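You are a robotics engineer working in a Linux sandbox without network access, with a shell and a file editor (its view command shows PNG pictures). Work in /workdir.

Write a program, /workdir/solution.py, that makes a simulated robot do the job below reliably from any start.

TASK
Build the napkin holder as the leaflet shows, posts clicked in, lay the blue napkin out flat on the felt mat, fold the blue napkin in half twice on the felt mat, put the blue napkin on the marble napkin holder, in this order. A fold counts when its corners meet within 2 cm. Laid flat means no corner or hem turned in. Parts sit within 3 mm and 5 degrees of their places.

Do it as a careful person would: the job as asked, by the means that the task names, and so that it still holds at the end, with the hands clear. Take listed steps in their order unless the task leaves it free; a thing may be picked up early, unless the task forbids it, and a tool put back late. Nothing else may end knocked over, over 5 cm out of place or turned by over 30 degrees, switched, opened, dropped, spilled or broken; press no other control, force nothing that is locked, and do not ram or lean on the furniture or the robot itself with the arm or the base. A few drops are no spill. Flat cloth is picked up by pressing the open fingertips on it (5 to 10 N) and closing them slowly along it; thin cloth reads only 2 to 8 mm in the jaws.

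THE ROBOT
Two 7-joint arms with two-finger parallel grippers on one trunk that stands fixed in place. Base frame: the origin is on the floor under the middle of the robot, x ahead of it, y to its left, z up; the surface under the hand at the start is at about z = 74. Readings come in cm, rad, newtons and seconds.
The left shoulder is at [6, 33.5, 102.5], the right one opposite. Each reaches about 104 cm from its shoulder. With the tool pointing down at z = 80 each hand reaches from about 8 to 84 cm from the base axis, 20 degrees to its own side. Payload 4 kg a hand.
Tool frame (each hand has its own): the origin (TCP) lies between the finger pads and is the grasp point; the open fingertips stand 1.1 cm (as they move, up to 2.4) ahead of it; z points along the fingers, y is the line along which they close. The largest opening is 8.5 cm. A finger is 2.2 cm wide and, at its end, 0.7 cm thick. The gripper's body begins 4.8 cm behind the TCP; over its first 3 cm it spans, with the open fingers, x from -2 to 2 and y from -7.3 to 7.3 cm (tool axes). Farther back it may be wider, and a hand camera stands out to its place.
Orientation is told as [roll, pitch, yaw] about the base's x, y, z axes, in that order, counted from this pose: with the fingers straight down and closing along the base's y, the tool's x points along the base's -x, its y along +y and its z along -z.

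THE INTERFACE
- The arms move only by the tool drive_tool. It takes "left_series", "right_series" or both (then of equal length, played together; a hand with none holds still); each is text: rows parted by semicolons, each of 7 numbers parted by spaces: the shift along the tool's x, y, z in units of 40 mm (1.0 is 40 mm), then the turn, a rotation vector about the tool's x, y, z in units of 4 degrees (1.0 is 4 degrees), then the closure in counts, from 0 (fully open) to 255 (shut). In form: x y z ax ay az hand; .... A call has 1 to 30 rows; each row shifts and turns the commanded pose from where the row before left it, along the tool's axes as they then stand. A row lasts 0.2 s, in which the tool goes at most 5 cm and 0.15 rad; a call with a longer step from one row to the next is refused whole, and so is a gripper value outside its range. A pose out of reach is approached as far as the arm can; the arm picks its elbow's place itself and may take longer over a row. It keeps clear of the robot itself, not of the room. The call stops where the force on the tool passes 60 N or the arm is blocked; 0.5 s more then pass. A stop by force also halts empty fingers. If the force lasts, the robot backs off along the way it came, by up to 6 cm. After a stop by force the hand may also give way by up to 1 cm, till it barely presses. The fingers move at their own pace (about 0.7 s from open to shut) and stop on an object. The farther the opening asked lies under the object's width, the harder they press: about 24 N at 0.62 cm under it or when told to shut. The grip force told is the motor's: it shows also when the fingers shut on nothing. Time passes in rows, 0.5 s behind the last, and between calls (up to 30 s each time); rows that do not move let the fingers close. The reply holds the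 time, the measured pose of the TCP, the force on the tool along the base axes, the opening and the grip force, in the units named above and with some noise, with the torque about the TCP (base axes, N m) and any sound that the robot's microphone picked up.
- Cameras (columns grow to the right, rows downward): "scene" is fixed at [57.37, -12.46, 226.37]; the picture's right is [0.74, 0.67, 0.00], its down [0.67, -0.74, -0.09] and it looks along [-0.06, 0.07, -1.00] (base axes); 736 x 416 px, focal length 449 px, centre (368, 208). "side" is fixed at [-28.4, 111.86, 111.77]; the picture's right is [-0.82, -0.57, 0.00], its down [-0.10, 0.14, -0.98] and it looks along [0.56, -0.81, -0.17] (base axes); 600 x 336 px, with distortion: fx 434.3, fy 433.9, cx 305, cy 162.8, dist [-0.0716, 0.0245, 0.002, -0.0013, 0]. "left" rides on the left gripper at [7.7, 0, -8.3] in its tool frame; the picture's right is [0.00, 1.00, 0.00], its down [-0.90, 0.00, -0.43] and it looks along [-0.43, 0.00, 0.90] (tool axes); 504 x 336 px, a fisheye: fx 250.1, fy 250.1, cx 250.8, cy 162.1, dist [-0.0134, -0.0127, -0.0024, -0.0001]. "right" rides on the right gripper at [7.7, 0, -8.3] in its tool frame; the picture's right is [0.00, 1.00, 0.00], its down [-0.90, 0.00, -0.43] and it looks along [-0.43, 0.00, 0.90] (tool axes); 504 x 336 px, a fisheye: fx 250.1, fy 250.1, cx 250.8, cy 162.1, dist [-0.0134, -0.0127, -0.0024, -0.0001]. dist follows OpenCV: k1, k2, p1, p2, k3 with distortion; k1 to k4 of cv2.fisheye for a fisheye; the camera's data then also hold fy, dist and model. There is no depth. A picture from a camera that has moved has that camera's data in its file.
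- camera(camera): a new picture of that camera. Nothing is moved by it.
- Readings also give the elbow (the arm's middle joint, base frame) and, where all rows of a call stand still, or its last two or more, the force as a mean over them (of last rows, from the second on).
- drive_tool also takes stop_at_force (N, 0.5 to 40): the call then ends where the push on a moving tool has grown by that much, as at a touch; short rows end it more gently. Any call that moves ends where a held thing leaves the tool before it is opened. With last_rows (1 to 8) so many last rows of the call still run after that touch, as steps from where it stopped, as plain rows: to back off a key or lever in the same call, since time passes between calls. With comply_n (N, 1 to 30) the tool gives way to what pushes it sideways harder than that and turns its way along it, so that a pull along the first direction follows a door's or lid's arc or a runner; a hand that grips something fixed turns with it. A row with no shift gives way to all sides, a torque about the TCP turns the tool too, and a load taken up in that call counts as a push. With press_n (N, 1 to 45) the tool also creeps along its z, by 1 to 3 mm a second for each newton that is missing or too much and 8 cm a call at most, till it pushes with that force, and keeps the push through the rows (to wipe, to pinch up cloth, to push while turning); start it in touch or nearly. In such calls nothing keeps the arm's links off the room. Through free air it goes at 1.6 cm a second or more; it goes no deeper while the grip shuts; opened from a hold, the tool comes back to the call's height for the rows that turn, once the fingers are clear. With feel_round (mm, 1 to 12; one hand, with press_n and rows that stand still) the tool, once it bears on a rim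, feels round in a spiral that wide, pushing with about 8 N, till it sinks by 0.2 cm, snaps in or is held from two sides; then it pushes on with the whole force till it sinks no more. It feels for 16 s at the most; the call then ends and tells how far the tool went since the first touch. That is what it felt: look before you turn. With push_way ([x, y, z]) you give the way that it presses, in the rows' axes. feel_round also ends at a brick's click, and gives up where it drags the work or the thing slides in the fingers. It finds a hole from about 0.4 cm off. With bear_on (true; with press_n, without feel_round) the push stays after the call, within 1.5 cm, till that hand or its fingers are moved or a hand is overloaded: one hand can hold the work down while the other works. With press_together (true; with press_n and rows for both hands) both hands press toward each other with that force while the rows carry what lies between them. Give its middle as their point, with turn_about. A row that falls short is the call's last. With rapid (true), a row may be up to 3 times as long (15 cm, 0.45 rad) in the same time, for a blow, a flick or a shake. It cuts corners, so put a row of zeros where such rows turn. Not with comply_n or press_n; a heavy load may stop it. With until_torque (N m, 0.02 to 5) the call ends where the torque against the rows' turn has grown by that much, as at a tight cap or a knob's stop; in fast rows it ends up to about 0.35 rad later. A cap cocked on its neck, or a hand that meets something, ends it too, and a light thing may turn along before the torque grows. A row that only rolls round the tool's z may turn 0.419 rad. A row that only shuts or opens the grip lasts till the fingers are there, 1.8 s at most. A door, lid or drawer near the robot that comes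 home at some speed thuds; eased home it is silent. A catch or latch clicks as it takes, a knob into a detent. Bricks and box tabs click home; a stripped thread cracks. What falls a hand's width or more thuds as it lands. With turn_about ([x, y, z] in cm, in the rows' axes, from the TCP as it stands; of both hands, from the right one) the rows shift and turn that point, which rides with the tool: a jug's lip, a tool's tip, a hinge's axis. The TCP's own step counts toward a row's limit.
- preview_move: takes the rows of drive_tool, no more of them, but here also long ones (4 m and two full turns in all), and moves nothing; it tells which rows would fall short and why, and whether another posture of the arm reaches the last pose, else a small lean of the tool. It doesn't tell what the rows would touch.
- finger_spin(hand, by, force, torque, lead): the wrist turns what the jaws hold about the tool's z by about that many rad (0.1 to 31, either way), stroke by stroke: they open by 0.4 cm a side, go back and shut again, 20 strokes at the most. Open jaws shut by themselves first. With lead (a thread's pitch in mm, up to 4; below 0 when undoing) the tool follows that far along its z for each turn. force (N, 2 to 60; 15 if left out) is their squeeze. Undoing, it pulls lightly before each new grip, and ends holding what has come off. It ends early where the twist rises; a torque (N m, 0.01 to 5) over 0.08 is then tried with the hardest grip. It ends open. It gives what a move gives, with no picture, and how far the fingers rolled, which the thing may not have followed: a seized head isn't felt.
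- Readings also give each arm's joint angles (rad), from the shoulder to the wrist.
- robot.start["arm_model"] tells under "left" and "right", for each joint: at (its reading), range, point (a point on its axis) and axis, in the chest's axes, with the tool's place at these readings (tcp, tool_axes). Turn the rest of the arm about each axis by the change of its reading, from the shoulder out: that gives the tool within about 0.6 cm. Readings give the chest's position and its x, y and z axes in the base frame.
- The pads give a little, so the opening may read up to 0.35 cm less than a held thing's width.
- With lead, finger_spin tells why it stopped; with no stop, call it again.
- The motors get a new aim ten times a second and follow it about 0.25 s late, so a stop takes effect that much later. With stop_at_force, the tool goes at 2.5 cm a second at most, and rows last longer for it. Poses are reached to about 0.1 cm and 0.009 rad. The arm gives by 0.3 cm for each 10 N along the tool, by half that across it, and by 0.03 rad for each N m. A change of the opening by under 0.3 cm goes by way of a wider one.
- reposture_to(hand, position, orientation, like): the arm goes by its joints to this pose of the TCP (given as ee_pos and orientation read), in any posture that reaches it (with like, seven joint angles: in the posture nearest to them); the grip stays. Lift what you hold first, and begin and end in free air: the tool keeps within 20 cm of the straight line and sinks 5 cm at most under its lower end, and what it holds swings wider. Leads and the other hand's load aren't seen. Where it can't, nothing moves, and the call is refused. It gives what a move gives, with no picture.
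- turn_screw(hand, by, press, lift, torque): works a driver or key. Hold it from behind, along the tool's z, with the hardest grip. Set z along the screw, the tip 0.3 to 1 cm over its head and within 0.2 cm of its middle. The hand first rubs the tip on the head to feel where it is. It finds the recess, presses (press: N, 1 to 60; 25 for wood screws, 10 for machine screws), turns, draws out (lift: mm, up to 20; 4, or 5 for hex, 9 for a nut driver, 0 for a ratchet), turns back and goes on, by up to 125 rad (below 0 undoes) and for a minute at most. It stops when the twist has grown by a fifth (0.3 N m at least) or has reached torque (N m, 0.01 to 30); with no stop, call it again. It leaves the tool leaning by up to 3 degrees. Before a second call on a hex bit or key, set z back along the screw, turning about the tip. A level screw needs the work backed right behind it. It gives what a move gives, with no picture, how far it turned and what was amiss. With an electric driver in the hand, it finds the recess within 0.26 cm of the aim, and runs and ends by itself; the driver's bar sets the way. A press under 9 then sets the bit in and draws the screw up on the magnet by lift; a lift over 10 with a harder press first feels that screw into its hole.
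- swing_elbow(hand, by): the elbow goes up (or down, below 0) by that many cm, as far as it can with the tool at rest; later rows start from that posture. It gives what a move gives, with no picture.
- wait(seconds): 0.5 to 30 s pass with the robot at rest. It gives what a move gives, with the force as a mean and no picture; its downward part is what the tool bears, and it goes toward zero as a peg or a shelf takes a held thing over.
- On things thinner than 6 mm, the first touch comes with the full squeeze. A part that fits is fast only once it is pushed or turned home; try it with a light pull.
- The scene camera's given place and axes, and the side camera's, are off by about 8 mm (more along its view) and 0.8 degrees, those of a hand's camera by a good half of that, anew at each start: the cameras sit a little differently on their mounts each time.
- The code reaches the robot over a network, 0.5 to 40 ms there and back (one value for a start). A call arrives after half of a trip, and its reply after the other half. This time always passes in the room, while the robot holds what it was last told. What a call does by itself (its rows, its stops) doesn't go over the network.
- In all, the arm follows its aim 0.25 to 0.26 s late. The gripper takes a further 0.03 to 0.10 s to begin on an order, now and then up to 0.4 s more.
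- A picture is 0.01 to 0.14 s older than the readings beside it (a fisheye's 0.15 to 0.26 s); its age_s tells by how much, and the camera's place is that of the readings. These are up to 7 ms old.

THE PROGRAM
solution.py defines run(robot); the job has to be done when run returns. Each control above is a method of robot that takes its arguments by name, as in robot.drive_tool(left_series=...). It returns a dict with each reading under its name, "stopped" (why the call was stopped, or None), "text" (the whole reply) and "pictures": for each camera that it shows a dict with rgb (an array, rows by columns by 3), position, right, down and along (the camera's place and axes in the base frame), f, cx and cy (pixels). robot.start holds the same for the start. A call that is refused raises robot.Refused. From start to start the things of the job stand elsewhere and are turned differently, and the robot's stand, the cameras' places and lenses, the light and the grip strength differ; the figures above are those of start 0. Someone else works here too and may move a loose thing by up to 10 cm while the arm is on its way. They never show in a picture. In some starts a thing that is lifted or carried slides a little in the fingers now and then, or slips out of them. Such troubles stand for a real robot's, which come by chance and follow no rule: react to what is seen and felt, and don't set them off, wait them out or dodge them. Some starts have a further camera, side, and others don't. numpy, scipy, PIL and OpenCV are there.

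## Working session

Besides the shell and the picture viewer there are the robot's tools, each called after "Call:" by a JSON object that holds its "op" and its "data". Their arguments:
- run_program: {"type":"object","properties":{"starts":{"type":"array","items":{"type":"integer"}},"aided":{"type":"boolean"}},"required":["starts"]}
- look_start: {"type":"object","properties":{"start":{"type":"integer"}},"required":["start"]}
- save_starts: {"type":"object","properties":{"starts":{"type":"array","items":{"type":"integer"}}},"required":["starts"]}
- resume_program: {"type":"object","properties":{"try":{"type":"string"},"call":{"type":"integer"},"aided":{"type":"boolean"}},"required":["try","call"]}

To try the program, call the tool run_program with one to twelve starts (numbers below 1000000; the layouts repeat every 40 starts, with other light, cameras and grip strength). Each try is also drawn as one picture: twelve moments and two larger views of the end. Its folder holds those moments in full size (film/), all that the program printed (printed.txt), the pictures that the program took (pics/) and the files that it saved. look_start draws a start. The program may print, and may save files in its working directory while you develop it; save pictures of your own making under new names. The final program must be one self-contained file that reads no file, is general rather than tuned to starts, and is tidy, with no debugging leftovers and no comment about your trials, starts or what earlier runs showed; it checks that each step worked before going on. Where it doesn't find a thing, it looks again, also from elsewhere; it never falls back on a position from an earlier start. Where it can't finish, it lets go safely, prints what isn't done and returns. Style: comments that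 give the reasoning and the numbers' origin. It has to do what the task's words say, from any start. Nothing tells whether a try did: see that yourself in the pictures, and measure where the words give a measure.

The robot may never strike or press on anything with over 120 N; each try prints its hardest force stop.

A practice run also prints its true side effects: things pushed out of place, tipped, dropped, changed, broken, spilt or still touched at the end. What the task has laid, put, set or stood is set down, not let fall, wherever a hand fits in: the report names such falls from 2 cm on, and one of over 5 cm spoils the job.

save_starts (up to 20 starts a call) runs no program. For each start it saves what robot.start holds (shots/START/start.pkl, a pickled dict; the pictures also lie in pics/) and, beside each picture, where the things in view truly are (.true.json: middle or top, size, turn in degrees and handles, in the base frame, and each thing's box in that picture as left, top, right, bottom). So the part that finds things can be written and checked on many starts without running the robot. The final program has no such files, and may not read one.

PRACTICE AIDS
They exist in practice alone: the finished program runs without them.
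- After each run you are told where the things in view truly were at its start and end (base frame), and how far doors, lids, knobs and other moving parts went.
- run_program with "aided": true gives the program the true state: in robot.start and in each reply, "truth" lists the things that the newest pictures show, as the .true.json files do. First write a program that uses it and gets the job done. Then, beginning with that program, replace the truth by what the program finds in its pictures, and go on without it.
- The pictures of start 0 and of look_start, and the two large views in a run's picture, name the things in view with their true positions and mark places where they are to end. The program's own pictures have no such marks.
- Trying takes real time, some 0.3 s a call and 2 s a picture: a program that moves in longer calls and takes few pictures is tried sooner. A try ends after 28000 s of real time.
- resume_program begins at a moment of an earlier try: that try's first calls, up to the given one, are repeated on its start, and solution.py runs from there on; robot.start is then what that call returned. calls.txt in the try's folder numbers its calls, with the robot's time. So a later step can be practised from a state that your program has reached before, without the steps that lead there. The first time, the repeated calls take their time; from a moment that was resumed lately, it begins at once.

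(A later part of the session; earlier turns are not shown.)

```bash
cd /workdir; cat src/60_spread.py
```

```text
# ---------------------------------------------------------------------------------------------
# Handling the napkin
# ---------------------------------------------------------------------------------------------

LOW, BACK, SLIDE, SPREAD = 2.0, 1.3, 1.2, 1.0
PINCH = 3.6  # opening from which flat cloth buckles up into a ridge that the jaws can hold
# A corner is pinched so that this ridge runs along one hem and out through the other, where it is free
# to rise. The middle between the fingers keeps so far from these hems that both stand wholly on cloth.
FROM_HEM, FROM_SIDE = 2.9, 1.5
# The knuckles, the finger links and the camera's housing, in the tool's axes.
HAND_HULL = np.array([(x, y * side, z) for side in (-1, 1)
                      for x, y, z in ((-2, 7.3, -4.8), (2, 7.3, -4.8), (0, 4.5, -1), (10.5, 2.5, -7))])
Pinch = namedtuple("Pinch", "cost xy axes side")
# Where a corner is to go, the heading of the cloth from it there, and the side (1 is left) of the
# corner's middle line on which the hem lies that is to be held.
Goal = namedtuple("Goal", "xy runs hem")


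class Cloth:
    """What the hands can do with cloth."""

    def __init__(self, bench):
        self.bench, self.arms, self.mat = bench, bench.arms, bench.mat
        self.side = {}  # for each hand that is shut on cloth: its camera's side, counted from the way the cloth runs

    def holds(self, hand):
        """Cloth reads 0.8 mm or more, empty jaws under 0.3 mm."""
        return hand in self.side and 0.045 < self.arms.opening(hand) < 1.6

    def holds_firmly(self, hand):
        """A ridge that reaches well up between the pads reads 1.5 mm or more."""
        return self.holds(hand) and self.arms.opening(hand) > 0.145

    def overview(self, hand, xy, z=116):
        """The napkin's outline, looked for from elsewhere too if it isn't seen whole at the given place."""
        bench, mat = self.bench, self.mat
        bench.rise(hand, 88)
        self.arms.straighten(hand, SWIVEL[hand], 0.6)
        for place in (xy, mat.place(2, 25 if hand == "left" else -5), mat.place(8, 5)):
            views = [bench.look_at(hand, at(place, MAT_Z), z, mat.yaw, 20 * DEG, 0)]
            outline = find_napkin(views, mat.place(2, 3), (32, 54), MAT_Z + 0.2)
            if outline and len(outline.cut):
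                views.append(bench.look_at(hand, at((place + outline.cut.mean(0)) / 2, MAT_Z), z, mat.yaw, 20 * DEG))
                outline = find_napkin(views, mat.place(2, 3), (32, 54), MAT_Z + 0.2)
            if outline and outline.share > 0.08:
                note('OUTLINE', outline.share, mat.local(outline.box.middle), outline.size, outline.box.yaw / DEG, outline.dent, [round(c.angle / DEG) for c in outline.corners], napkin())  # DEV
                return outline
        raise Failed("the napkin was not found")

    def cramped(self, position, axes):
        """How deep the hand would reach into the space of the holder's rails and posts."""
        points = position + HAND_HULL @ axes.T
        depth = np.c_[SOCKET_OFF + 1.6 - np.abs(self.bench.holder.local(points)), RAIL_SEATED_Z + 2 - points[:, 2]]
        return max(0.0, depth.min(1).max())

    def pinch_pose(self, hand, corner, goal, deeper=0.0):
        """Where and how to pinch a corner.

        Where the arm's range or the holder forbid the best pose, the ridge runs along the other hem or askew.
        """
        turning = wrap(goal.runs - heading(corner.inward)) - outward(hand, goal.xy) + outward(hand, corner.xy)
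        narrowing = (FROM_HEM + PINCH / 2) / math.tan(np.clip(corner.angle, 60 * DEG, 90 * DEG))
        options = []
        for hem, half, askew in itertools.product((1, -1), (0, math.pi), (0, 20 * DEG, -20 * DEG)):
            along = heading(corner.inward) + hem * corner.angle / 2
            xy = Frame(corner.xy, along).place(FROM_SIDE + narrowing + deeper + abs(askew), -hem * (FROM_HEM + deeper))
            side = along + half + askew
            pose = tips(at(xy, MAT_Z), level(hand, at(xy, MAT_Z), side))
            wound = wrap(side - outward(hand, xy))
            cost = (self.bench.trouble(hand, *pose) + 5 * self.cramped(*pose) + 3 * abs(askew) + 0.05 * half
                    + 1.5 * (hem != goal.hem) + 4 * max(0, max(abs(wound), abs(wound + turning)) - 140 * DEG)
                    + 5 * (not self.is_level_under(xy, side)))
            options.append(Pinch(cost, xy, pose[1], hem * 45 * DEG + half + askew))
        return min(options, key=lambda option: option.cost)

    def is_level_under(self, xy, side):
        """Whether both fingers stand on one level there: a finger jams on the mat's edge."""
        spots = [Frame(xy, side).place(a, b) for a in (-0.9, 0.9) for b in (-2.3, 2.3)]
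        return len({self.bench.floor(spot) for spot in spots}) == 1

    def close_look(self, hand, corner, goal):
        """The same corner seen from close by, or None if the napkin is no longer there."""
        floor = self.bench.floor(corner.xy)
        side = heading(self.pinch_pose(hand, corner, goal).axes[:, 0])
        self.bench.rise(hand, 86)
        view = self.bench.look_at(hand, at(corner.xy + corner.inward, floor), 88, side, 10 * DEG, 0)
        outline = find_napkin([view], corner.xy, 10, floor + 0.25)
        if outline is None:
            return None
        near = [other for other in outline.corners if norm(other.xy - corner.xy) < 2.5]
        if near:
            return min(near, key=lambda other: norm(other.xy - corner.xy))
        return corner if outline.covers(corner.xy + corner.inward * 2)[0] else None

    def land(self, spots, opening, force):
        """Bring the fingertips down on {hand: (xy, axes)} till each feels a force."""
        floors = {hand: self.bench.floor(xy) for hand, (xy, _) in spots.items()}
        for hand in spots:
            self.bench.rise(hand, floors[hand] + 6)
        for height, speed in ((6.0, 20), (1.6, 10)):
            self.arms.move({hand: (at(xy, floors[hand] + height) - tip_ahead(opening) * axes[:, 2], axes, grip_for(opening))
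                            for hand, (xy, axes) in spots.items()}, speed=speed)
        for hand in spots:
            self.arms.shift(hand, -UP * 2.8, speed=3, stop_at_force=force)

    def pinch(self, spots, force=8, drift=np.zeros(3)):
        """Press the open fingertips on the cloth at {hand: (xy, axes)} and close them slowly.

        The hand moves by `drift` as they close, so that one finger can stay where it is.
        """
        arms = self.arms
        self.land(spots, PINCH, 3)
        steps = np.r_[0, 0, np.linspace(0, 1, 9), 1]  # smaller steps would go by way of wider openings
        arms.play({hand: [(arms.aim[hand][0] + drift * k, arms.aim[hand][1], grip_for(PINCH * (1 - k))) for k in steps]
                   for hand in spots}, press_n=force)
        arms.move({hand: (arms.position(hand) + UP * 0.3, None) for hand in spots}, rest=2)
        note('PINCHED', {hand[0]: arms.opening(hand) for hand in spots})  # DEV

    def unpinch(self, hands, slide=0.0, spread=0.0):
        """Undo pinches: bear on the cloth and open, so that the outer finger spreads the ridge toward the hem.

        The inner finger stays where it is, or follows by `slide` and draws the cloth behind it straight.
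        """
        arms, paths = self.arms, {}
        for hand in hands:
            arms.shift(hand, -UP * 2.0, speed=3, stop_at_force=2)
        for hand in hands:
            position, axes = arms.aim[hand]
            closing = at(unit(axes[:2, 1]), 0)
            out = closing * np.clip(-2 * closing[:2] @ way(self.runs(hand)), -1, 1)
            apart = at(unit((position - np.mean([arms.aim[other][0] for other in hands], axis=0))[:2]), 0) * spread
            paths[hand] = [(position + apart * (0.6 + 0.4 * k) + out * (2.1 + slide) * k, axes, grip_for(4.2 * k))
                           for k in np.r_[0, np.linspace(0, 1, 10), 1]]
            del self.side[hand]
        arms.play(paths, lambda: True, press_n=4)
        self.lift_off(hands)

    def take_corners(self, corners, goals):
        """Pinch {hand: corner}, again and deeper where the jaws get no firm hold. True if all hold cloth."""
        for deeper in (0.0, 0.4, 1.0):
            loose, spots = [hand for hand in corners if not self.holds_firmly(hand)], {}
            if deeper:
                self.unpinch(loose)
            for hand in loose:
                corner = self.close_look(hand, corners[hand], goals[hand])
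                note('CORNER', hand, corner and (corner.xy.round(1).tolist(), round(heading(corner.inward) / DEG), round(corner.angle / DEG)), corner and corner_off(corner.xy))  # DEV
                if corner is None:
                    return False
                cost, xy, axes, self.side[hand] = self.pinch_pose(hand, corner, goals[hand], deeper)
                note('POSE', cost, round(self.side[hand] / DEG), goals[hand].hem)  # DEV
                spots[hand] = (xy, axes)
                self.arms.go(hand, *tips(at(xy, 84), axes, grip_for(PINCH)))
            self.pinch(spots)
            if all(map(self.holds_firmly, corners)):
                break
        return all(map(self.holds, corners))

    def fingertips(self, hand):
        position, axes = self.arms.pose(hand)
        return position + 2.45 * axes[:, 2]

    def runs(self, hand):
        """The heading in which the cloth runs from the hand that holds it."""
        axes = self.arms.aim[hand][1]
        upright = turn(unit(np.cross(axes[:, 2], -UP)) * math.acos(np.clip(-axes[2, 2], -1, 1))) @ axes
        return heading(upright[:, 0]) - self.side[hand]

    def span(self):
        return norm((self.fingertips("left") - self.fingertips("right"))[:2])

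    def follow(self, goals, speed, rest=0):
        """Move through goals with cloth in the hands; False if it is lost."""
        def held():
            return all(map(self.holds, goals[0]))

        return held() and self.arms.move(goals, speed=speed, rest=rest, still_held=held) and held()

    def carry(self, ways, speed=15, rest=0, lean=easy):
        """The same for [{hand: (place of the fingertips, heading of the cloth from them)}]."""
        return self.follow([{hand: tips(position, lean(hand, position, runs + self.side[hand]))
                             for hand, (position, runs) in goal.items()} for goal in ways], speed, rest)

    def let_go(self):
        """Put down what the hands hold, open them and lift them off."""
        arms, mat = self.arms, self.mat
        hanging = [hand for hand in HANDS if self.holds(hand) and self.fingertips(hand)[2] > MAT_Z + 3]
        if len(hanging) == 1:
            hand, other = hanging[0], HANDS[hanging[0] == "left"]
            self.release([other])
            self.bench.park(other)
            self.draw_out(hand)
        elif hanging:
            middle = (self.fingertips("left") + self.fingertips("right")) / 2
            back = mat.place(*np.clip(mat.local(middle), (-5, 0), (5, 20))) - middle[:2]
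            arms.move([{hand: (arms.aim[hand][0] + at(back, down), None) for hand in HANDS}
                       for down in (0, MAT_Z + 3 - middle[2])], speed=12)
        self.release(HANDS)

    def draw_out(self, hand):
        """Let the napkin hang from one hand and draw it down toward that hand's side.

        The left hand has room for 14 cm of drag. The napkin hangs up to 48 cm.
        """
        mat, runs = self.mat, self.mat.yaw - SIDE[hand] * math.pi / 2
        ahead = max(-6.0, 50 - mat.middle[0])
        if hand == "left":
            up, down = ((12, 49.5), (-15, 52.5)), ((-2, 47), (14, 35), (45, 3.5), (49, 1.5))
        else:
            up, down = ((5, 51), (30, 51)), ((22, 45), (-13, 6), (-15, 1.5))
        now = self.fingertips(hand)
        clear = 126 if self.mat.local(now)[1] < -20 else 98  # over the holder, it must first hang clear of the rails
        up, down = ([at(mat.place(ahead, left), MAT_Z + height) for left, height in part] for part in (up, down))
        return (self.carry([{hand: (position, runs)} for position in [at(now, max(now[2], clear))] + up], speed=20, rest=3)
                and self.carry([{hand: (position, runs)} for position in down]))

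    def release(self, hands):
        """Open the hands that are shut and lift them off."""
        arms = self.arms
        hands = [hand for hand in hands if self.side.pop(hand, None) is not None]
        if hands:
            arms.move({hand: (None, None, grip_for(PINCH)) for hand in hands}, rest=1)
            self.lift_off(hands)

    def lift_off(self, hands):
        self.arms.move({hand: (self.bench.above(hand, self.arms.aim[hand][0][2] + 7), None) for hand in hands}, speed=12)


# ---------------------------------------------------------------------------------------------
# Laying the napkin out
# ---------------------------------------------------------------------------------------------

class Track(Frame):
    """A way along which both hands draw the napkin down, from `first` to `last`."""

    def __init__(self, middle, yaw, first, last):
        super().__init__(middle, yaw)
        self.first, self.last = first, last

    def goal(self, hand, ahead=0.0, span=EDGE, runs=135 * DEG):
        """Where a hand is on this way, with the cloth running off at the angle `runs` from it."""
        side = SIDE[hand] * (1 if self.ahead[0] > 0 else -1)
        return Goal(self.place(ahead, side * span / 2), self.yaw - side * runs, side)


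class Spreader(Cloth):
    """Hanging cloth sorts itself: its lowest tip is a true corner, and that trails when the cloth is
    drawn down over the table. So any grip gives one corner, the two grips together give its neighbour,
    and two neighbours open the whole napkin."""

    def __init__(self, bench):
        super().__init__(bench)
        mat = self.mat
        # The held hem ends 4.7 cm beyond `last`, and upright hands reach to x = 74.5. On the way back, the
        # napkin starts clear of the leaflet; hung by a diagonal, it keeps left of the leaflet and the holder.
        self.forward = Track(mat.middle, mat.yaw, -24, min(13.6, 74.5 - mat.middle[0]))
        self.backward = Track(mat.middle, mat.yaw + math.pi, -18.5, 15.0)
        self.diagonal = Track(mat.place(0, 13), mat.yaw + math.pi, -20, 13)

    def spread(self):
        """Work on the napkin till it lies flat on the mat; returns its outline."""
        bench, mat = self.bench, self.mat
        bench.park("right")
        outline, held_at, smoothed, stuck = self.overview("left", mat.place(0, 15)), [], 0, 0
        for _ in range(18):
            if self.is_flat(outline):
                return outline
            hem = None
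            try:
                if smoothed < 2 and self.nearly_flat(outline):
                    smoothed += 1
                    self.smooth(outline)
                else:
                    hem, smoothed = self.best_hem(outline, held_at) if stuck < 2 else None, 0
                    held_at = self.lay_by_hem(*hem) if hem else self.unravel(outline)
                    note('DONE', bool(held_at), self.bench.robot.n, self.arms.state['clock'])  # DEV
            except bench.robot.Refused:
                held_at = []
            self.let_go()
            bench.park("right")
            outline = self.overview("left", mat.place(-4, 2))
            stuck = stuck + 1 if hem and outline.share < 0.7 else 0
        raise Failed("the napkin does not lie flat")

    def is_flat(self, outline):
        """A corner turned in is blunt and shortens a diagonal; a hem turned in shortens or dents a side."""
        ends = outline.ends
        side, diagonal = (np.linalg.norm(ends - np.roll(ends, k, axis=0), axis=1).min() for k in (1, 2))
        on_mat = np.all(np.abs(self.mat.local(outline.rim)) < MAT_HALF)
        note('FLAT?', outline.share, side, diagonal, outline.dent, on_mat, [outline.has_corner(end, 1, 74, 104) for end in ends].count(True))  # DEV
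        return (on_mat and outline.share > 0.945 and outline.dent < 0.9
                and side > EDGE - 1.9 and diagonal > EDGE * math.sqrt(2) - 2.6
                and all(outline.has_corner(end, 1, 74, 104) or self.curls_up(end) for end in ends))

    def curls_up(self, end):
        """A tip that merely curls up is blunt from above too, but shows again when seen at 45 degrees from inside."""
        mat = self.mat
        inside = mat.place(*(mat.local(end) - np.sign(mat.local(end)) * (8, 26)))
        seen = find_napkin([self.bench.look_at("left", at(inside, MAT_Z), 92, mat.yaw, 20 * DEG, 0)], end, 10, MAT_Z + 0.2)
        note('CURL', end, seen and [round(c.angle / DEG) for c in seen.corners if norm(c.xy - end) < 3], napkin())  # DEV
        return bool(seen) and seen.has_corner(end, 3, 60, 102)

    def nearly_flat(self, outline):
        """Whether each corner lies open and within a short slide of its place, and no hem is rolled far under."""
        for signs in itertools.product((-1, 1), repeat=2):
            end = outline.end(*signs)
            if norm(self.mat.local(end) - np.array(signs) * EDGE / 2) > 6.5 or not outline.has_corner(end, 1.5, 62, 116):
                return False
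        return outline.share > 0.86 and outline.dent < 2.4

    def smooth(self, outline):
        """Slide the corners out to those of a true square with shut fingertips, which draws out the slack."""
        arms, mat = self.arms, self.mat
        off = mat.local(outline.box.middle)
        middle = np.clip(off, -1.0, 1.0)
        first = -1 if off[0] > 0 else 1  # pull the napkin toward the mat's middle rather than push it
        for ahead in (first, -first):
            if ahead != first:
                self.bench.park("right")
                outline = self.overview("left", mat.place(-4, 0))
                if self.is_flat(outline):
                    return
            spots, slides = {}, {}
            for hand in HANDS:
                signs = np.array([ahead, SIDE[hand]])
                end = outline.end(*signs)
                xy = end + unit(outline.cells[np.linalg.norm(outline.cells - end, axis=1) < 5].mean(0) - end) * 2.2
                slides[hand] = at(mat.place(*(middle + signs * EDGE / 2)) - end, 0)
                spots[hand] = (xy, easy(hand, at(xy + slides[hand][:2] / 2, MAT_Z), mat.yaw + 60 * DEG))
            note('SMOOTH', ahead, *slides.values())  # DEV
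            self.bench.rise("right", 92)
            arms.move({hand: tips(at(xy, 88), axes, 255) for hand, (xy, axes) in spots.items()})
            self.land(spots, 0.0, 2)
            arms.move({hand: (arms.aim[hand][0] + slides[hand], None) for hand in HANDS}, speed=4, press_n=3)
            self.lift_off(HANDS)

    def best_hem(self, outline, held_at):
        """Two corners that look like the ends of one hem, by hand, and the track to lay them down on.

        Those last held are the least likely to lie open. The same face stays up on either track, so
        that the pinched corners don't roll over.
        """
        options = []
        for a, b in itertools.permutations(filter(self.can_pinch, outline.corners), 2):
            moving = left_of(unit(b.xy - a.xy))  # from the cloth across the hem; seen this way, a lies on the left
            if 27 < norm(b.xy - a.xy) < 39.5 and np.mean((outline.cells - a.xy) @ moving > 2) < 0.06:
                onward = abs(wrap(heading(moving) - self.mat.yaw)) < 112 * DEG
                track, corners = (self.forward, dict(zip(HANDS, (a, b)))) if onward else (self.backward, dict(zip(HANDS, (b, a))))
                pinches = {hand: self.pinch_pose(hand, corner, track.goal(hand)) for hand, corner in corners.items()}
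                cost = (abs(norm(b.xy - a.xy) - EDGE + 1) / 4 + 0.4 * abs(wrap(heading(moving) - track.yaw))
                        + 0.5 * crowding({hand: tips(at(pinch.xy, MAT_Z), pinch.axes) for hand, pinch in pinches.items()}))
                for hand, corner in corners.items():
                    cost += (abs(corner.angle - 90 * DEG) / (20 * DEG) + 0.4 * pinches[hand].cost
                             + 0.6 * any(norm(corner.xy - xy) < 8 for xy in held_at))
                options.append((cost, corners, track))
        note('HEMS', [(round(o[0], 1), round(o[2].yaw / DEG), [self.mat.local(c.xy).round().tolist() for c in o[1].values()]) for o in options])  # DEV
        options = [option for option in options if option[0] < 9]
        return min(options, key=lambda option: option[0])[1:] if options and outline.share > 0.46 else None

    def can_pinch(self, corner):
        """Whether there is level table under this corner, away from the holder."""
        spot = corner.xy + corner.inward * 3.3
        ahead, left = self.mat.local(spot)
        return (-19.5 < ahead < 24 and -20 < left < 48.5
                and any(self.is_level_under(spot, heading(corner.inward) + hem * corner.angle / 2) for hem in (1, -1)))

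    def unravel(self, outline):
        """From any heap to a napkin laid down by two neighbouring corners. Returns where they lie, or []."""
        mat, bench = self.mat, self.bench
        goal = Goal(mat.place(0, 15), mat.yaw - math.pi / 2, 1)

        def merit(corner):
            """The farther out a tip lies, the likelier it is a true corner."""
            pinch = self.pinch_pose("left", corner, goal)
            poses = {"left": tips(at(pinch.xy, MAT_Z), pinch.axes), "right": self.arms.aim["right"]}
            return norm(corner.xy - outline.middle) - pinch.cost - 3 * crowding(poses)

        ends = [corner for corner in outline.corners if self.can_pinch(corner) and corner.angle < 115 * DEG]
        corner = max(ends, key=merit, default=Corner(outline.middle + mat.left * 3, -mat.left, math.pi))
        for tries_left in (2, 1, 0):
            if not (self.take_corners({"left": corner}, {"left": goal}) and self.draw_out("left")):
                return []
            outline = self.overview("right", mat.place(-5, 8), 108)
            held = self.fingertips("left")[:2]
            corner = outline.tip(unit(outline.middle - held))
            span = norm(corner.xy - held) - FROM_HEM
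            note('SINGLE', span, corner.angle / DEG, corner_off(corner.xy), corner_off(held))  # DEV
            if self.can_pinch(corner) and (span > 34.5 and 60 * DEG < corner.angle < 110 * DEG or not tries_left):
                break
            self.release(["left"])
            bench.park("right")
        else:
            return []
        if not self.take_corners({"right": corner}, {"right": self.forward.goal("right")}):
            return []
        # The farthest that a corner of a square can hang below a chord that starts at its neighbour.
        hang = min(EDGE ** 2 / (self.span() + 3), EDGE - 2)
        if not (self.hang_up(self.diagonal, self.span() - 1, hang, 90 * DEG) and self.draw_down(self.diagonal, hang, 90 * DEG)):
            return []
        self.release(["left"])
        corner = self.overview("left", mat.place(0, 18), 108).tip(mat.ahead)
        length = norm(corner.xy - self.fingertips("right")[:2])
        note('APEX', length, corner.angle / DEG, corner_off(corner.xy), corner_off(self.fingertips("right")))  # DEV
        # Two layers may lie there; set well inside the hems, the fingers take the upper one alone.
        if 24 < length < EDGE + 2 and self.take_corners({"left": corner}, {"left": self.forward.goal("left")}):
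            return self.lay_out(self.forward)
        return []

    def both(self, track, ahead, height, span, runs):
        goals = {hand: track.goal(hand, ahead, span, runs) for hand in HANDS}
        return {hand: (at(goal.xy, MAT_Z + height), goal.runs) for hand, goal in goals.items()}

    def hang_up(self, track, span, hang, runs):
        """Lift the napkin between both hands till it hangs free over the start of a track."""
        now = {hand: self.fingertips(hand)[:2] for hand in HANDS}
        middle = (now["left"] + now["right"]) / 2
        turned = wrap(heading(now["left"] - now["right"]) - heading(track.goal("left").xy - track.goal("right").xy))
        slack = min(self.span() - 2, span)
        ways = [{hand: (at(now[hand] + unit(middle - now[hand]), MAT_Z + 10), self.runs(hand)) for hand in HANDS}]
        # It swings round over the middle of the mat, away from the leaflet and the rails.
        over = self.mat.place(*np.clip(self.mat.local(middle), (-6, 2), (2, 20)))
        for place, k, height in (((middle + over) / 2, 0.7, 0.6), (over, 0.35, 0.9), (over, 0.0, 1.05)):
            swung = self.both(Track(place, track.yaw, 0, 0), 0, hang * height, slack, runs)
            ways.append({hand: (at(place, 0) + turn(UP * turned * k) @ (position - at(place, 0)), cloth + turned * k)
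                         for hand, (position, cloth) in swung.items()})
        return self.carry(ways) and self.carry([self.both(track, track.first, hang + 2.5, span, runs)], speed=12, rest=3)

    def draw_down(self, track, hang, runs, low=0.7):
        """Lay the hanging napkin along a track, a little flatter than 45 degrees so that its end trails."""
        span, travel = self.span(), min(track.last - track.first, hang + 8)
        steps = ((0, 1), (0.28, 0.75), (0.53, 0.5), (0.75, 0.25), (0.95, 0))
        ways = [self.both(track, track.first + travel * k, hang * height + max(0.7, low * (1 - height)), span, runs)
                for k, height in steps]
        return self.carry(ways + [self.both(track, track.last, low, span, runs)], speed=12)

    def lay_by_hem(self, corners, track):
        self.bench.rise("left", 90)
        return self.lay_out(track) if self.take_corners(corners, {hand: track.goal(hand) for hand in HANDS}) else []

    def lay_out(self, track):
        """Hang the napkin up by the hem between the hands, stretch that and lay it down. Returns where they let go."""
        arms, hang, runs = self.arms, EDGE - FROM_HEM - PINCH / 2, 135 * DEG
        longest = EDGE - 2 * FROM_SIDE + 1.5
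        if not self.hang_up(track, min(self.span() - 1, longest - 4), hang, runs):
            return []
        # A hem pulls with 1.5 N when it is straight, and a firm pinch holds 4 N.
        apart = at(unit((self.fingertips("left") - self.fingertips("right"))[:2]), 0) * (longest - self.span()) / 2
        arms.move({hand: (arms.aim[hand][0] + apart * SIDE[hand], None) for hand in HANDS}, speed=0.7, stop_at_force=1.5)
        note('LAY', round(track.yaw / DEG), self.span(), arms.force("left"), arms.force("right"), arms.opening("left"), arms.opening("right"))  # DEV
        arms.move({hand: (arms.aim[hand][0] - unit(apart) * 0.2 * SIDE[hand], None) for hand in HANDS})
        return self.lay_down(track, hang, runs)

    def lay_down(self, track, hang, runs):
        # The strip beyond the pinches hangs down. It stays off the felt, and meets it on a short way back.
        if not (self.draw_down(track, hang, runs, LOW)
                and self.carry([self.both(track, track.last - BACK, 0.6, self.span(), runs)], speed=6, lean=level)):
            return []
        held_at = [self.fingertips(hand)[:2] for hand in HANDS]
        note('LAID', self.bench.robot.n, gaps_now(1))  # DEV
        self.unpinch(HANDS, SLIDE, SPREAD)
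        return held_at
```

```bash
cd /workdir; cat src/50_holder.py
```

```text
# ---------------------------------------------------------------------------------------------
# Building the holder, with the right hand. Parts are carried low, so one that slips stays close.
# ---------------------------------------------------------------------------------------------

# Each socket (ahead, left), the camera's side for a look at it, and its side while the post goes in.
# In this order the camera never comes down on a seated post; the wall and the leaflet stay clear.
SOCKETS = (((-1, -1), -55 * DEG, 60 * DEG), ((-1, 1), 60 * DEG, 60 * DEG),
           ((1, 1), 125 * DEG, 125 * DEG), ((1, -1), 35 * DEG, 125 * DEG))
POST_LEAN = -15 * DEG  # lets the camera see the post's foot past the fingertips
FOOT_Z = SOCKET_Z + 2.0  # a carried post clears the block even after it has slid down in the jaws
OVER_POSTS_Z = POST_SEATED_Z + POST_HALF + 1.2
RAIL_GRIP_OFF = 3.2  # so far from its middle, the far eye is right under the camera
HAND = "right"


def below_tcp(axes, opening=0.0):
    """From the TCP down to the fingers' lowest corner; they are 2.2 cm wide."""
    return -tip_ahead(opening) * axes[2, 2] + 1.1 * abs(axes[2, 0])


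def clash(position, axes, opening, obstacles):
    """How deep the hand at a pose reaches into obstacles, which are given as (x, y, z, radius)."""
    x, y, z = ((obstacles[:, :3] - position) @ axes).T
    behind = tip_ahead(opening) - z
    wide = np.interp(behind, (0, 2, 3.3, 6), (opening / 2 + 0.8, opening / 2 + 1.7, opening / 2 + 3, 7.3))
    thick = np.interp(behind, (3, 3.5, 10, 10.5), (1.1, 2, 2, 4))
    return max(0.0, (np.min([wide - abs(y), thick - abs(x), behind], axis=0) + obstacles[:, 3]).max())


class Fitter:
    """What the work with posts and with rails has in common."""

    def __init__(self, bench):
        self.bench, self.arms = bench, bench.arms

    def holds(self, least):
        return least < self.arms.opening(HAND) < least + 1.1

    def touch_down(self, xy, floor, axes, opening):
        """Sink till the fingertips touch something at a place, or are just under `floor`. Returns their height."""
        arms = self.arms
        xy, below = xy - tip_ahead(opening) * axes[:2, 2], below_tcp(axes, opening)
        arms.go(HAND, at(xy, max(floor + 2.5, OVER_POSTS_Z) + below), axes, grip_for(opening), speed=12)
        if arms.go(HAND, at(xy, floor + 2.0 + below), speed=2.5, stop_at_force=3):
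            arms.settle(HAND, at(xy, floor + 2.0 + below), axes)
            arms.shift(HAND, -UP * 2.6, speed=2, stop_at_force=3)
        return arms.position(HAND)[2] - below

    def shut(self, room=0.12):
        """Take the fingertips off what they stand on and close them."""
        self.arms.shift(HAND, UP * room)
        self.arms.go(HAND, grip=255, rest=1)

    def release(self, rise_to=90):
        self.arms.go(HAND, grip=grip_for(3.0 if self.arms.opening(HAND) < 3 else 8.5), rest=1)
        self.bench.rise(HAND, rise_to)

    def set_down(self):
        """Lower what the hand holds till it bears, and let go."""
        self.arms.shift(HAND, -UP * 12, speed=2, stop_at_force=2.5)
        self.arms.shift(HAND, UP * 1.2 * abs(self.arms.aim[HAND][1][2, 1]))  # room for a lower finger to open
        self.release()


class PostFitter(Fitter):
    """A held post is described by its middle and its axis, from foot to head, in the tool's axes."""

    def __init__(self, bench):
        super().__init__(bench)
        self.seated, self.in_block, self.missed, self.stray = [], [], [], False

    def fit_all(self):
        for corner, look_side, side in SOCKETS:
            if not any(self.fit(np.array(corner), look_side, side) for _ in range(12)):
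                raise Failed("a post is not clicked in")

    def two_views(self, point, z):
        bench = self.bench
        bench.rise(HAND, 90)
        return [bench.look_at(HAND, point + at(bench.holder.left * y, 0), z, bench.holder.yaw, 10 * DEG, 0)
                for y in (6, -1)]

    def obstacles(self):
        """The marble's edge, the sockets and the standing posts."""
        holder = self.bench.holder
        posts = self.in_block + [holder.place(*corner * SOCKET_OFF) for corner in self.seated]
        return np.array(
            [(*holder.place(*(side + left_of(side) * s) * MARBLE_HALF), MARBLE_Z - 0.1, 0)
             for side in CIRCLE[::4] for s in np.linspace(-1, 1, 27)]
            + [(*holder.place(*np.array(corner) * SOCKET_OFF), SOCKET_Z - 0.8, 1.0) for corner, _, _ in SOCKETS]
            + [(*xy, z, 0.9) for xy in posts for z in np.arange(75.0, 83.0, 1.5)])

    def take_from_block(self):
        """Take the leftmost post out of the block."""
        holder = self.bench.holder
        for ahead, left, z in ((19, 0, 95), (17, 8, 102)):
            block = at(holder.place(ahead, left), 81)
            posts = [xy for xy in find_standing_posts(self.two_views(block, z), block[:2], 22, POST_IN_BLOCK_Z)
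                     if np.abs(holder.local(xy)).max() > MARBLE_HALF + 1]
            note('POSTS', len(posts), truth('brass post'))  # DEV
            for xy in sorted(posts, key=lambda xy: -holder.local(xy)[1]):
                self.in_block = [other for other in posts if other is not xy]
                held = self.take_standing(xy, POST_IN_BLOCK_Z, 125 * DEG)
                if held:
                    return held
        return None

    def take_standing(self, xy, z, side):
        """Lift a post that stands with its middle at the height z."""
        bench, arms = self.bench, self.arms
        axes = tool(bench.holder.yaw + side, POST_LEAN)
        arms.go(HAND, at(xy, 90), axes, grip_for(3.0))
        arms.go(HAND, at(xy, z + 7.2))
        close = find_standing_posts([bench.look(HAND)], xy, 2.0, z)
        note('CLOSE', np.array(close), truth('brass post', near=xy))  # DEV
        if close:
            arms.settle(HAND, at(close[0], z + 6.7), axes)
            if arms.shift(HAND, -UP * 6.25, speed=5):
                middle = axes.T @ (at(close[0], z) - arms.position(HAND))
                arms.go(HAND, grip=255, rest=1)
                if self.holds(0.9) and arms.shift(HAND, UP * (FOOT_Z + POST_HALF - z), speed=2.5, stop_at_force=12):
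                    return middle * (1, 0, 1), axes.T @ UP
        self.release()
        return None

    def take_stray(self, side):
        """Search the table for a post that has slipped out of the hand, and take it up."""
        bench, holder = self.bench, self.bench.holder
        for ahead, left in ((0, 0), (-9, -4), (14, 0), (-4, 22), (10, 28)):
            place = holder.place(ahead, left)
            views = self.two_views(at(place, MARBLE_Z), 100)
            lying = [(score, post) for z in (MARBLE_Z, TABLE_Z) for score, post in find_lying_posts(views, place, 24, z)
                     if abs(bench.floor(post.middle) - z) < 0.8 and len(self.misses(post.middle)) < 4]
            note('LYING', [(round(s, 2), p.middle.round(1).tolist(), round(p.yaw / DEG)) for s, p in lying], truth('brass post'))  # DEV
            if lying:
                post = max(lying, key=lambda found: found[0] - 0.1 * len(self.misses(found[1].middle)))[1]
                ahead, left = holder.local(post.middle)
                if max(abs(ahead), abs(left)) > 5 or abs(wrap(post.yaw - holder.yaw - math.pi / 2)) > 35 * DEG:
                    post = self.move_to_middle(post)
                return post and self.stand_up(post)
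            known = self.in_block + [holder.place(*corner * SOCKET_OFF) for corner in self.seated]
            for z in (MARBLE_Z, TABLE_Z):
                for xy in find_standing_posts(views, place, 24, z + POST_HALF):
                    if bench.floor(xy) == z and all(norm(xy - other) > 2 for other in known) and len(self.misses(xy)) < 2:
                        self.missed.append((xy, False))
                        return self.take_standing(xy, z + POST_HALF, side)
        self.stray = False
        return None

    def misses(self, xy):
        """The earlier grips at this place: whether each was by the post's ends."""
        return [by_ends for place, by_ends in self.missed if norm(place - xy) < 1.5]

    def look_closely(self, post, side, lean):
        floor = self.bench.floor(post.middle)
        view = self.bench.look_at(HAND, at(post.middle, floor), 87.5, side, lean, grip_for(4.0))
        close = find_lying_posts([view], post.middle, 3.0, floor)
        note('CLOSE', [(round(s, 2), p.middle.round(2).tolist(), round(p.yaw / DEG)) for s, p in close], truth('brass post', near=post.middle))  # DEV
        return max(close, key=lambda found: found[0])[1] if close else None

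    def move_to_middle(self, post):
        """Lay a lying post in the marble's middle with its head to the left. Returns where it should be then."""
        bench, arms, holder = self.bench, self.arms, self.bench.holder
        goal, floor, obstacles = Frame(holder.middle, holder.yaw + math.pi / 2), bench.floor(post.middle), self.obstacles()

        def grip(post, quarter, lean, off):
            """Place, axes and opening. With the camera along the post the jaws take its shaft, else its ends."""
            side = post.yaw + quarter * math.pi / 2
            return post.middle + way(side) * off * (0.6 if quarter % 2 else 2.0), tool(side, lean), 8.5 if quarter % 2 else 2.6

        def cost(option):
            (xy, axes, opening), (end, end_axes, _) = grip(post, *option), grip(goal, *option)
            position = at(xy - tip_ahead(opening) * axes[:2, 2], floor + below_tcp(axes, opening))
            return (5 * clash(position, axes, opening, obstacles) + strain(HAND, position, axes)
                    + strain(HAND, *tips(at(end, MARBLE_Z), end_axes)) + option[1] + 0.2 * abs(option[2])
                    + 0.8 * (option[0] % 2) + 2 * self.misses(post.middle).count(option[0] % 2 == 1))

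        options = list(itertools.product(range(4), (0, 15 * DEG, 35 * DEG), (0, -1, 1)))
        rough, side = post, post.yaw + min(options, key=cost)[0] // 2 * math.pi
        post = self.look_closely(post, side, 0)
        if not post:
            self.missed.append((rough.middle, False))
            return None
        option = min(options, key=cost)
        note('GRIP', option, cost(option))  # DEV
        xy, axes, opening = grip(post, *option)
        self.missed.append((post.middle, opening > 8))
        self.touch_down(xy, floor, axes, opening)
        self.shut(0.5 if opening > 8 else 0.12)  # wide jaws reach further as they close
        start = arms.position(HAND)
        way_there = np.linspace(post.middle, goal.middle, 12)
        crowded = any(norm(xy - holder.place(*corner * SOCKET_OFF)) < 7.5 for xy in way_there for corner in self.seated)
        rise = 0.5 if floor == MARBLE_Z else (OVER_POSTS_Z if crowded else SOCKET_Z + 0.6) - floor
        there = start + at(goal.middle - post.middle, rise)
        if not (self.holds(6.8 if opening > 8 else 0.9) and arms.shift(HAND, UP * rise, speed=2.5, stop_at_force=8)
                and arms.go(HAND, there, speed=2.5, stop_at_force=8)):
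            self.set_down()
            return None
        spin = turn(UP * (goal.yaw - post.yaw))
        arms.go(HAND, at(goal.middle, MARBLE_Z + 0.5) + spin @ (start - at(post.middle, floor)), spin @ axes, speed=5)
        self.set_down()
        self.missed.pop()
        return goal

    def stand_up(self, post):
        """Take a lying post with the hand leaning by 45 degrees. Half a turn of the wrist then stands it upright."""
        arms, holder = self.arms, self.bench.holder
        post = self.look_closely(post, post.yaw + math.pi, 30 * DEG)
        if not post or abs(wrap(post.yaw - holder.yaw - math.pi / 2)) > 45 * DEG:
            return None
        axes = tool(post.yaw + math.pi, 45 * DEG)
        landed = self.touch_down(post.place(1.0, 0), MARBLE_Z, axes, 3.0) < MARBLE_Z + 0.5
        self.shut()
        middle, axis = axes.T @ (at(post.middle, MARBLE_Z + 0.7) - arms.position(HAND)) * (1, 0, 1), axes.T @ at(post.ahead, 0)
        place = holder.place(0, -4)  # here the camera swings clear of the seated posts
        lying, upright = tool(holder.yaw - math.pi / 2, 45 * DEG), tool(holder.yaw + math.pi / 2, -45 * DEG)
        if (landed and self.holds(0.9) and arms.shift(HAND, UP * 1.0, speed=5)
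                and arms.go(HAND, at(place, MARBLE_Z + 1.7) - lying @ middle, lying, speed=8)
                and arms.go(HAND, at(place, MARBLE_Z + 1.7 + POST_HALF) - upright @ middle, upright)):
            return middle, axis
        self.set_down() if self.holds(0.9) else self.release()
        return None

    def fit(self, corner, look_side, side):
        """Fetch a post and click it into the socket at this corner."""
        bench, arms = self.bench, self.arms
        if self.stray:
            gripped = self.take_stray(side)
        else:
            gripped, self.stray = self.take_from_block(), True  # until it is in its socket
        if gripped is None:
            return False
        lean, inside = POST_LEAN, (5.0, 5.0)  # the sockets are near the table's edges, so looks are taken further in
        if abs(gripped[1][0]) > 0.5:
            lean, inside, look_side, side = -45 * DEG, (4.0, 9.0), math.pi / 2, math.pi / 2
        foot = gripped[0] - gripped[1] * POST_HALF
        ahead, left = bench.holder.local(arms.position(HAND))
        if ahead > MARBLE_HALF:  # pass between the far sockets
            arms.go(HAND, at(bench.holder.place(SOCKET_OFF, np.clip(left, -5, 5)), arms.aim[HAND][0][2]), speed=15)
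        for _ in range(3):
            holder = bench.holder
            axes, beside = tool(holder.yaw + look_side, lean), at(holder.place(*corner * inside), FOOT_Z)
            if not (self.holds(0.9) and arms.go(HAND, beside - axes @ foot, axes, speed=15)):
                break
            view = bench.look(HAND)
            held = self.holds(0.9) and find_post_in_hand(view, *gripped)
            note('HELD', held and arms.position(HAND) + arms.pose(HAND)[1] @ held[0], held and arms.pose(HAND)[1] @ held[1], truth('brass post', near=arms.position(HAND)))  # DEV
            if not held or held[1] @ gripped[1] < math.cos(20 * DEG):
                break
            foot, socket = held[0] - held[1] * POST_HALF, find_socket(view, holder.place(*corner * SOCKET_OFF), 2.0)
            note('SOCKET', socket, holder.place(*corner * SOCKET_OFF))  # DEV
            if socket is None:
                bench.find_base()
                continue
            axes = tool(holder.yaw + side, lean)
            axes = turn(np.cross(axes @ held[1], UP)) @ axes
            clicked = arms.go(HAND, beside - axes @ foot, axes) and self.insert(socket, axes, foot)
            note('INSERT', clicked, truth('brass post', near=socket))  # DEV
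            if clicked:
                self.release()
                self.seated.append(corner)
                self.stray, self.missed = False, []
                return True
            arms.go(HAND, at(arms.aim[HAND][0], FOOT_Z + 1 - (axes @ foot)[2]), speed=2.5, stop_at_force=8)
        if self.holds(0.5):  # set it down in the middle, to take it anew
            arms.go(HAND, at(bench.holder.middle - (arms.aim[HAND][1] @ foot)[:2], arms.aim[HAND][0][2]), speed=10)
            self.set_down()
        self.release()
        return False

    def insert(self, socket, axes, foot):
        """Feel the held post's foot into the socket and click it in. True if it then withstands a light pull.

        A push of 10 N on the rim can swing the post in the jaws, so the foot only touches till it is in.
        """
        arms = self.arms

        def over(xy, height):
            return at(xy, SOCKET_Z + height) - axes @ foot

        def depth():  # the pin is 1.05 cm long
            return SOCKET_Z - (arms.position(HAND) + axes @ foot)[2]

        if not (arms.go(HAND, over(socket, FOOT_Z - SOCKET_Z), axes, speed=10)
                and arms.go(HAND, over(socket, 0.5), speed=1.5, stop_at_force=2.5)):
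            return False
        # The pin's cone finds the hole from 0.2 cm off.
        for spot in [np.zeros(2)] + [way(k * 60 * DEG) * 0.3 for k in (0, 3, 1, 4, 2, 5)] + list(CIRCLE[1::2] * 0.55):
            arms.settle(HAND, over(socket + spot, 0.5), axes)
            if not self.holds(0.9) or arms.shift(HAND, -UP * 2.0, speed=0.7, stop_at_force=3):
                return False
            note('touch', spot, depth(), arms.heard("snap"))  # DEV
            snapped = arms.heard("snap")
            for _ in range(8):
                if snapped or depth() > 0.6:
                    break
                arms.shift(HAND, -UP * 0.2, rest=2)
                force, snapped = arms.force(HAND), arms.heard("snap")
                note('step', depth(), force, snapped)  # DEV
                if norm(force[:2]) > max(1.5, 0.55 * force[2]):  # the cone is on the hole's edge
                    arms.shift(HAND, at(unit(force[:2]) * 0.1, 0.1))
                elif force[2] > 4:  # the tip is on the flat rim
                    break
            if snapped or depth() > 0.6:
                if not snapped:
                    arms.shift(HAND, -UP * 1.2, speed=1.2, stop_at_force=14)
                    note('pushed', depth(), arms.heard("snap"))  # DEV
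                arms.go(HAND, arms.position(HAND) + UP * 0.05)
                return self.holds(0.9) and not arms.shift(HAND, UP * 0.7, speed=0.7, stop_at_force=3) and self.holds(0.9)
            arms.shift(HAND, UP * 0.7)
        return False


class RailFitter(Fitter):
    """A held rail is described by its middle and its direction, toward the camera's side, in the tool's axes."""

    def __init__(self, bench):
        super().__init__(bench)
        self.railed, self.source, self.count = [], Frame(bench.mat.middle, bench.mat.yaw), 0

    def fit_all(self):
        for self.count in range(24):
            side = 1 if -1 in self.railed else -1
            if self.fit(side) and self.sits(side):
                self.railed.append(side)
            else:
                self.clear_base()
            if len(self.railed) == 2:
                return
        raise Failed("a rail is not on its posts")

    def seated_posts(self, side):
        """Where the near and the far post on this side stand, seen from close by."""
        bench = self.bench
        for z in (90, 94):
            places = [bench.holder.place(ahead * SOCKET_OFF, side * SOCKET_OFF) for ahead in (-1, 1)]
            found = [find_seated_post(bench.look_at(HAND, at(xy, 82), z, bench.holder.yaw), xy, 2.0) for xy in places]
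            note('HEADS', found[0], found[1], [truth('brass post', near=xy) for xy in places])  # DEV
            if all(xy is not None for xy in found) and abs(norm(found[1] - found[0]) - 2 * SOCKET_OFF) < 0.5:
                return found
            bench.find_base()
        return None

    def by_base(self, xy):
        """Whether a rail's middle is over the marble or too near it for the open jaws."""
        return np.abs(self.bench.holder.local(xy)).max() < MARBLE_HALF + 3.3

    def take(self):
        """Pick up a rail that lies free. Returns how it lies in the hand, and the hand's lean."""
        bench, arms = self.bench, self.arms
        for ahead, left in ((0, -3), (0, -18), (8, 8), (-8, -10)):
            place = bench.mat.place(ahead, left)
            view = bench.look_at(HAND, at(place, MAT_Z), 108, bench.mat.yaw, 10 * DEG, 0)
            rails = [rail for rail in find_rails(view, place, 32, MAT_Z + 0.5) if not self.by_base(rail.middle)]
            if rails:
                break
        else:
            return None, 0.0
        note('RAILS', np.array([r.middle for r in rails]), truth('brass rail'))  # DEV
        rail = sorted(rails, key=lambda rail: norm(rail.middle - bench.holder.middle))[self.count // 2 % len(rails)]
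        floor = bench.floor(rail.middle)
        side, lean = min(((wrap(rail.yaw, math.pi) + half, lean * DEG) for lean in (0, 10, 20, 30) for half in (0, math.pi)),
                         key=lambda o: strain(HAND, at(rail.middle + way(o[0]) * RAIL_GRIP_OFF, 78), tool(*o)))
        arms.go(HAND, at(rail.middle + way(side) * (RAIL_GRIP_OFF - 14 * math.sin(lean)), 89), tool(side, lean), grip_for(3.0))
        close = find_rails(bench.look(HAND), rail.middle, 3.0, floor + 0.5)
        note('CLOSE', np.array([r.middle for r in close]), truth('brass rail', near=rail.middle))  # DEV
        if close:
            rail = Frame(close[0].middle, side + wrap(close[0].yaw - side, math.pi))
            axes = tool(rail.yaw, lean)
            height = self.touch_down(rail.place(RAIL_GRIP_OFF, 0), floor, axes, 3.0)
            self.shut()
            if height < floor + 0.7 and self.holds(0.5):
                self.source = Frame(bench.mat.place(*np.clip(bench.mat.local(rail.middle), (-7, -15), (7, 15))), rail.yaw)
                middle = axes.T @ (at(rail.middle, floor + 0.5) - arms.position(HAND))
                return (middle * (1, 0, 1), axes.T @ at(rail.ahead, 0)), lean
            self.release()
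        return None, 0.0

    def lay_aside(self):
        """Put the held rail back on the mat. The bar is 0.8 cm wide and 1 cm high; one that is
        held on edge is rolled by over 30 degrees, so that it topples flat."""
        arms, source = self.arms, self.source
        axes = tool(wrap(source.yaw, math.pi))
        if arms.opening(HAND) > 0.92:
            axes = tilt(axes, source.left, 40 * DEG)
        self.bench.rise(HAND, 88)
        if arms.go(HAND, at(source.middle, 88), axes, speed=15):
            arms.go(HAND, at(source.middle, 82), speed=5)
        self.set_down() if self.holds(0.5) else self.release()

    def fit(self, side):
        """Fetch a rail and lay its eyes over the pins of the two posts on this side."""
        bench, arms = self.bench, self.arms
        posts = self.seated_posts(side)
        held, lean = self.take() if posts else (None, 0.0)
        if held is None:
            return False
        (near, far), (middle, along) = posts, held
        seat = Frame((near + far) / 2, heading(far - near))
        axes, carry_z = tool(seat.yaw, lean), OVER_POSTS_Z + 0.8
        carried = arms.opening(HAND) < 0.92 and arms.shift(HAND, UP * (carry_z - MAT_Z - 0.5), speed=12)
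        for nudge in (0, 0.3, -0.3):
            if not (carried and arms.go(HAND, at(seat.place(0, -3.5 * side), carry_z) - axes @ held[0], axes, speed=15)):
                break
            view = bench.look(HAND)
            position, seen_axes = view.pose
            eye = find_eye(view, position + seen_axes @ (held[0] + along * SOCKET_OFF), seen_axes @ along)
            again = find_seated_post(view, far, 2.0)
            note('EYE', eye, position + seen_axes @ (held[0] + along * SOCKET_OFF), 'FAR', again, far, truth('brass rail', near=position))  # DEV
            if not self.holds(0.5) or eye is None or again is None or norm(again - far) > 0.7:
                break
            middle, xy = seen_axes.T @ (eye - position) - along * SOCKET_OFF, seat.place(nudge, 0)
            if not (arms.go(HAND, at(xy, carry_z) - axes @ middle, axes, speed=10)
                    and arms.settle(HAND, at(xy, RAIL_SEATED_Z + 2.3) - axes @ middle, axes)):
                break
            stopped = not arms.shift(HAND, -UP * 3.2, speed=1.5, stop_at_force=7)
            height = (arms.position(HAND) + axes @ middle)[2] - RAIL_SEATED_Z
            note('ON', stopped, height, truth('brass rail', near=xy))  # DEV
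            if stopped and height < 0.35 and self.holds(0.5):  # an eye on a pin's tip leaves it 0.5 cm high or more
                self.release(88)
                return True
            carried = self.holds(0.5) and arms.shift(HAND, UP * (carry_z - RAIL_SEATED_Z - height), speed=2.5, stop_at_force=12)
        self.lay_aside() if self.holds(0.5) else self.release(92)
        return False

    def sits(self, side):
        """Whether the shut fingertips find a rail's top at the height that it has on the posts' collars."""
        holder, top = self.bench.holder, RAIL_SEATED_Z + 0.5
        xy = holder.place(0, side * SOCKET_OFF)
        height = self.touch_down(xy, top, level(HAND, at(xy, top), holder.yaw), 0.0)
        note('TOP', height, truth('brass rail', near=xy))  # DEV
        self.bench.rise(HAND, 92)
        return abs(height - top) < 0.35

    def clear_base(self):
        """Move a rail that has fallen on the posts, on the marble or against its edge back to the mat."""
        bench = self.bench
        bench.find_base()
        holder = bench.holder
        views = [bench.look_at(HAND, at(holder.place(0, left), 80), 102, holder.yaw + side * DEG, 10 * DEG, 0)
                 for left, side in ((0, 0), (4, 80))]
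        rails = find_leaning_rails(views, holder.middle, 22)
        note('OVER', [(np.round(m, 1).tolist(), np.round(a, 2).tolist()) for m, a in rails], truth('brass rail'))  # DEV
        self.railed = [side for side in self.railed if self.sits(side)]
        for middle, along in rails:
            left, rail = holder.local(middle)[1], Frame(middle, wrap(heading(along), math.pi))
            if self.by_base(middle) and not any(abs(left - side * SOCKET_OFF) < 1.2 and middle[2] > 80 for side in self.railed):
                beside = abs(left) > MARBLE_HALF and middle[2] < SOCKET_Z
                return self.draw_out(rail) if beside and left > 0 else self.take_fallen(rail, middle[2], beside)

    def draw_out(self, rail):
        """No finger fits between the marble and a rail that lies in the gap beside the mat. So the rail is
        drawn along the gap till its far eye is past the marble's corner, and that eye is lifted onto the mat."""
        arms = self.arms
        axes = tool(rail.yaw + math.pi)
        slide = MARBLE_HALF + 2.0 - self.bench.holder.local(rail.place(SOCKET_OFF, 0))[0]
        arms.go(HAND, at(rail.middle, 92), axes)
        self.touch_down(rail.place(0, 0.4), TABLE_Z + 0.5, axes, 0.0)
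        arms.shift(HAND, at(rail.ahead * slide, 0), speed=2, press_n=6)
        self.bench.rise(HAND, 88)
        self.touch_down(rail.place(SOCKET_OFF + slide, 0), TABLE_Z, axes, 3.2)
        self.shut()
        note('EYE GRIP', slide, arms.opening(HAND))  # DEV
        if arms.opening(HAND) > 0.5 and arms.shift(HAND, UP * 1.0, speed=2.5, stop_at_force=8):
            arms.go(HAND, arms.aim[HAND][0] + at(rail.left * 6, 0), turn(UP * 3 / SOCKET_OFF) @ axes, stop_at_force=8)
            self.set_down()
        self.release(92)

    def take_fallen(self, rail, z, beside):
        """Feel how high a rail lies and take it away. One that lies beside the marble is first drawn off it."""
        arms, xy = self.arms, rail.middle
        axes, away = level(HAND, at(xy, z), rail.yaw), -rail.left * beside
        arms.go(HAND, at(xy, 92), axes)
        top = self.touch_down(xy + 0.5 * away, max(z - 1.5, TABLE_Z), axes, 0.0)
        if beside:
            arms.shift(HAND, at(away * 1.4, 0), speed=1.5, press_n=6)
        self.bench.rise(HAND, 90)
        close = find_rails(self.bench.look_at(HAND, at(xy, top), 90, rail.yaw, grip=grip_for(3.0)), xy, 6.0, top - 0.5)
        note('FALLEN', top, np.array([r.middle for r in close]), truth('brass rail', near=xy))  # DEV
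        if close:
            rail = Frame(close[0].middle, wrap(close[0].yaw, math.pi))
            xy, axes = rail.place(rail.local(xy)[0], 0), level(HAND, at(xy, z), rail.yaw)
        self.touch_down(xy + 0.3 * away, top - 0.9, axes, 2.0 if beside else 3.0)
        self.shut()
        if self.holds(0.5) and arms.shift(HAND, UP * 3, speed=2.5, stop_at_force=10):
            self.lay_aside()
        elif self.holds(0.5):
            self.set_down()
        self.release(92)
```

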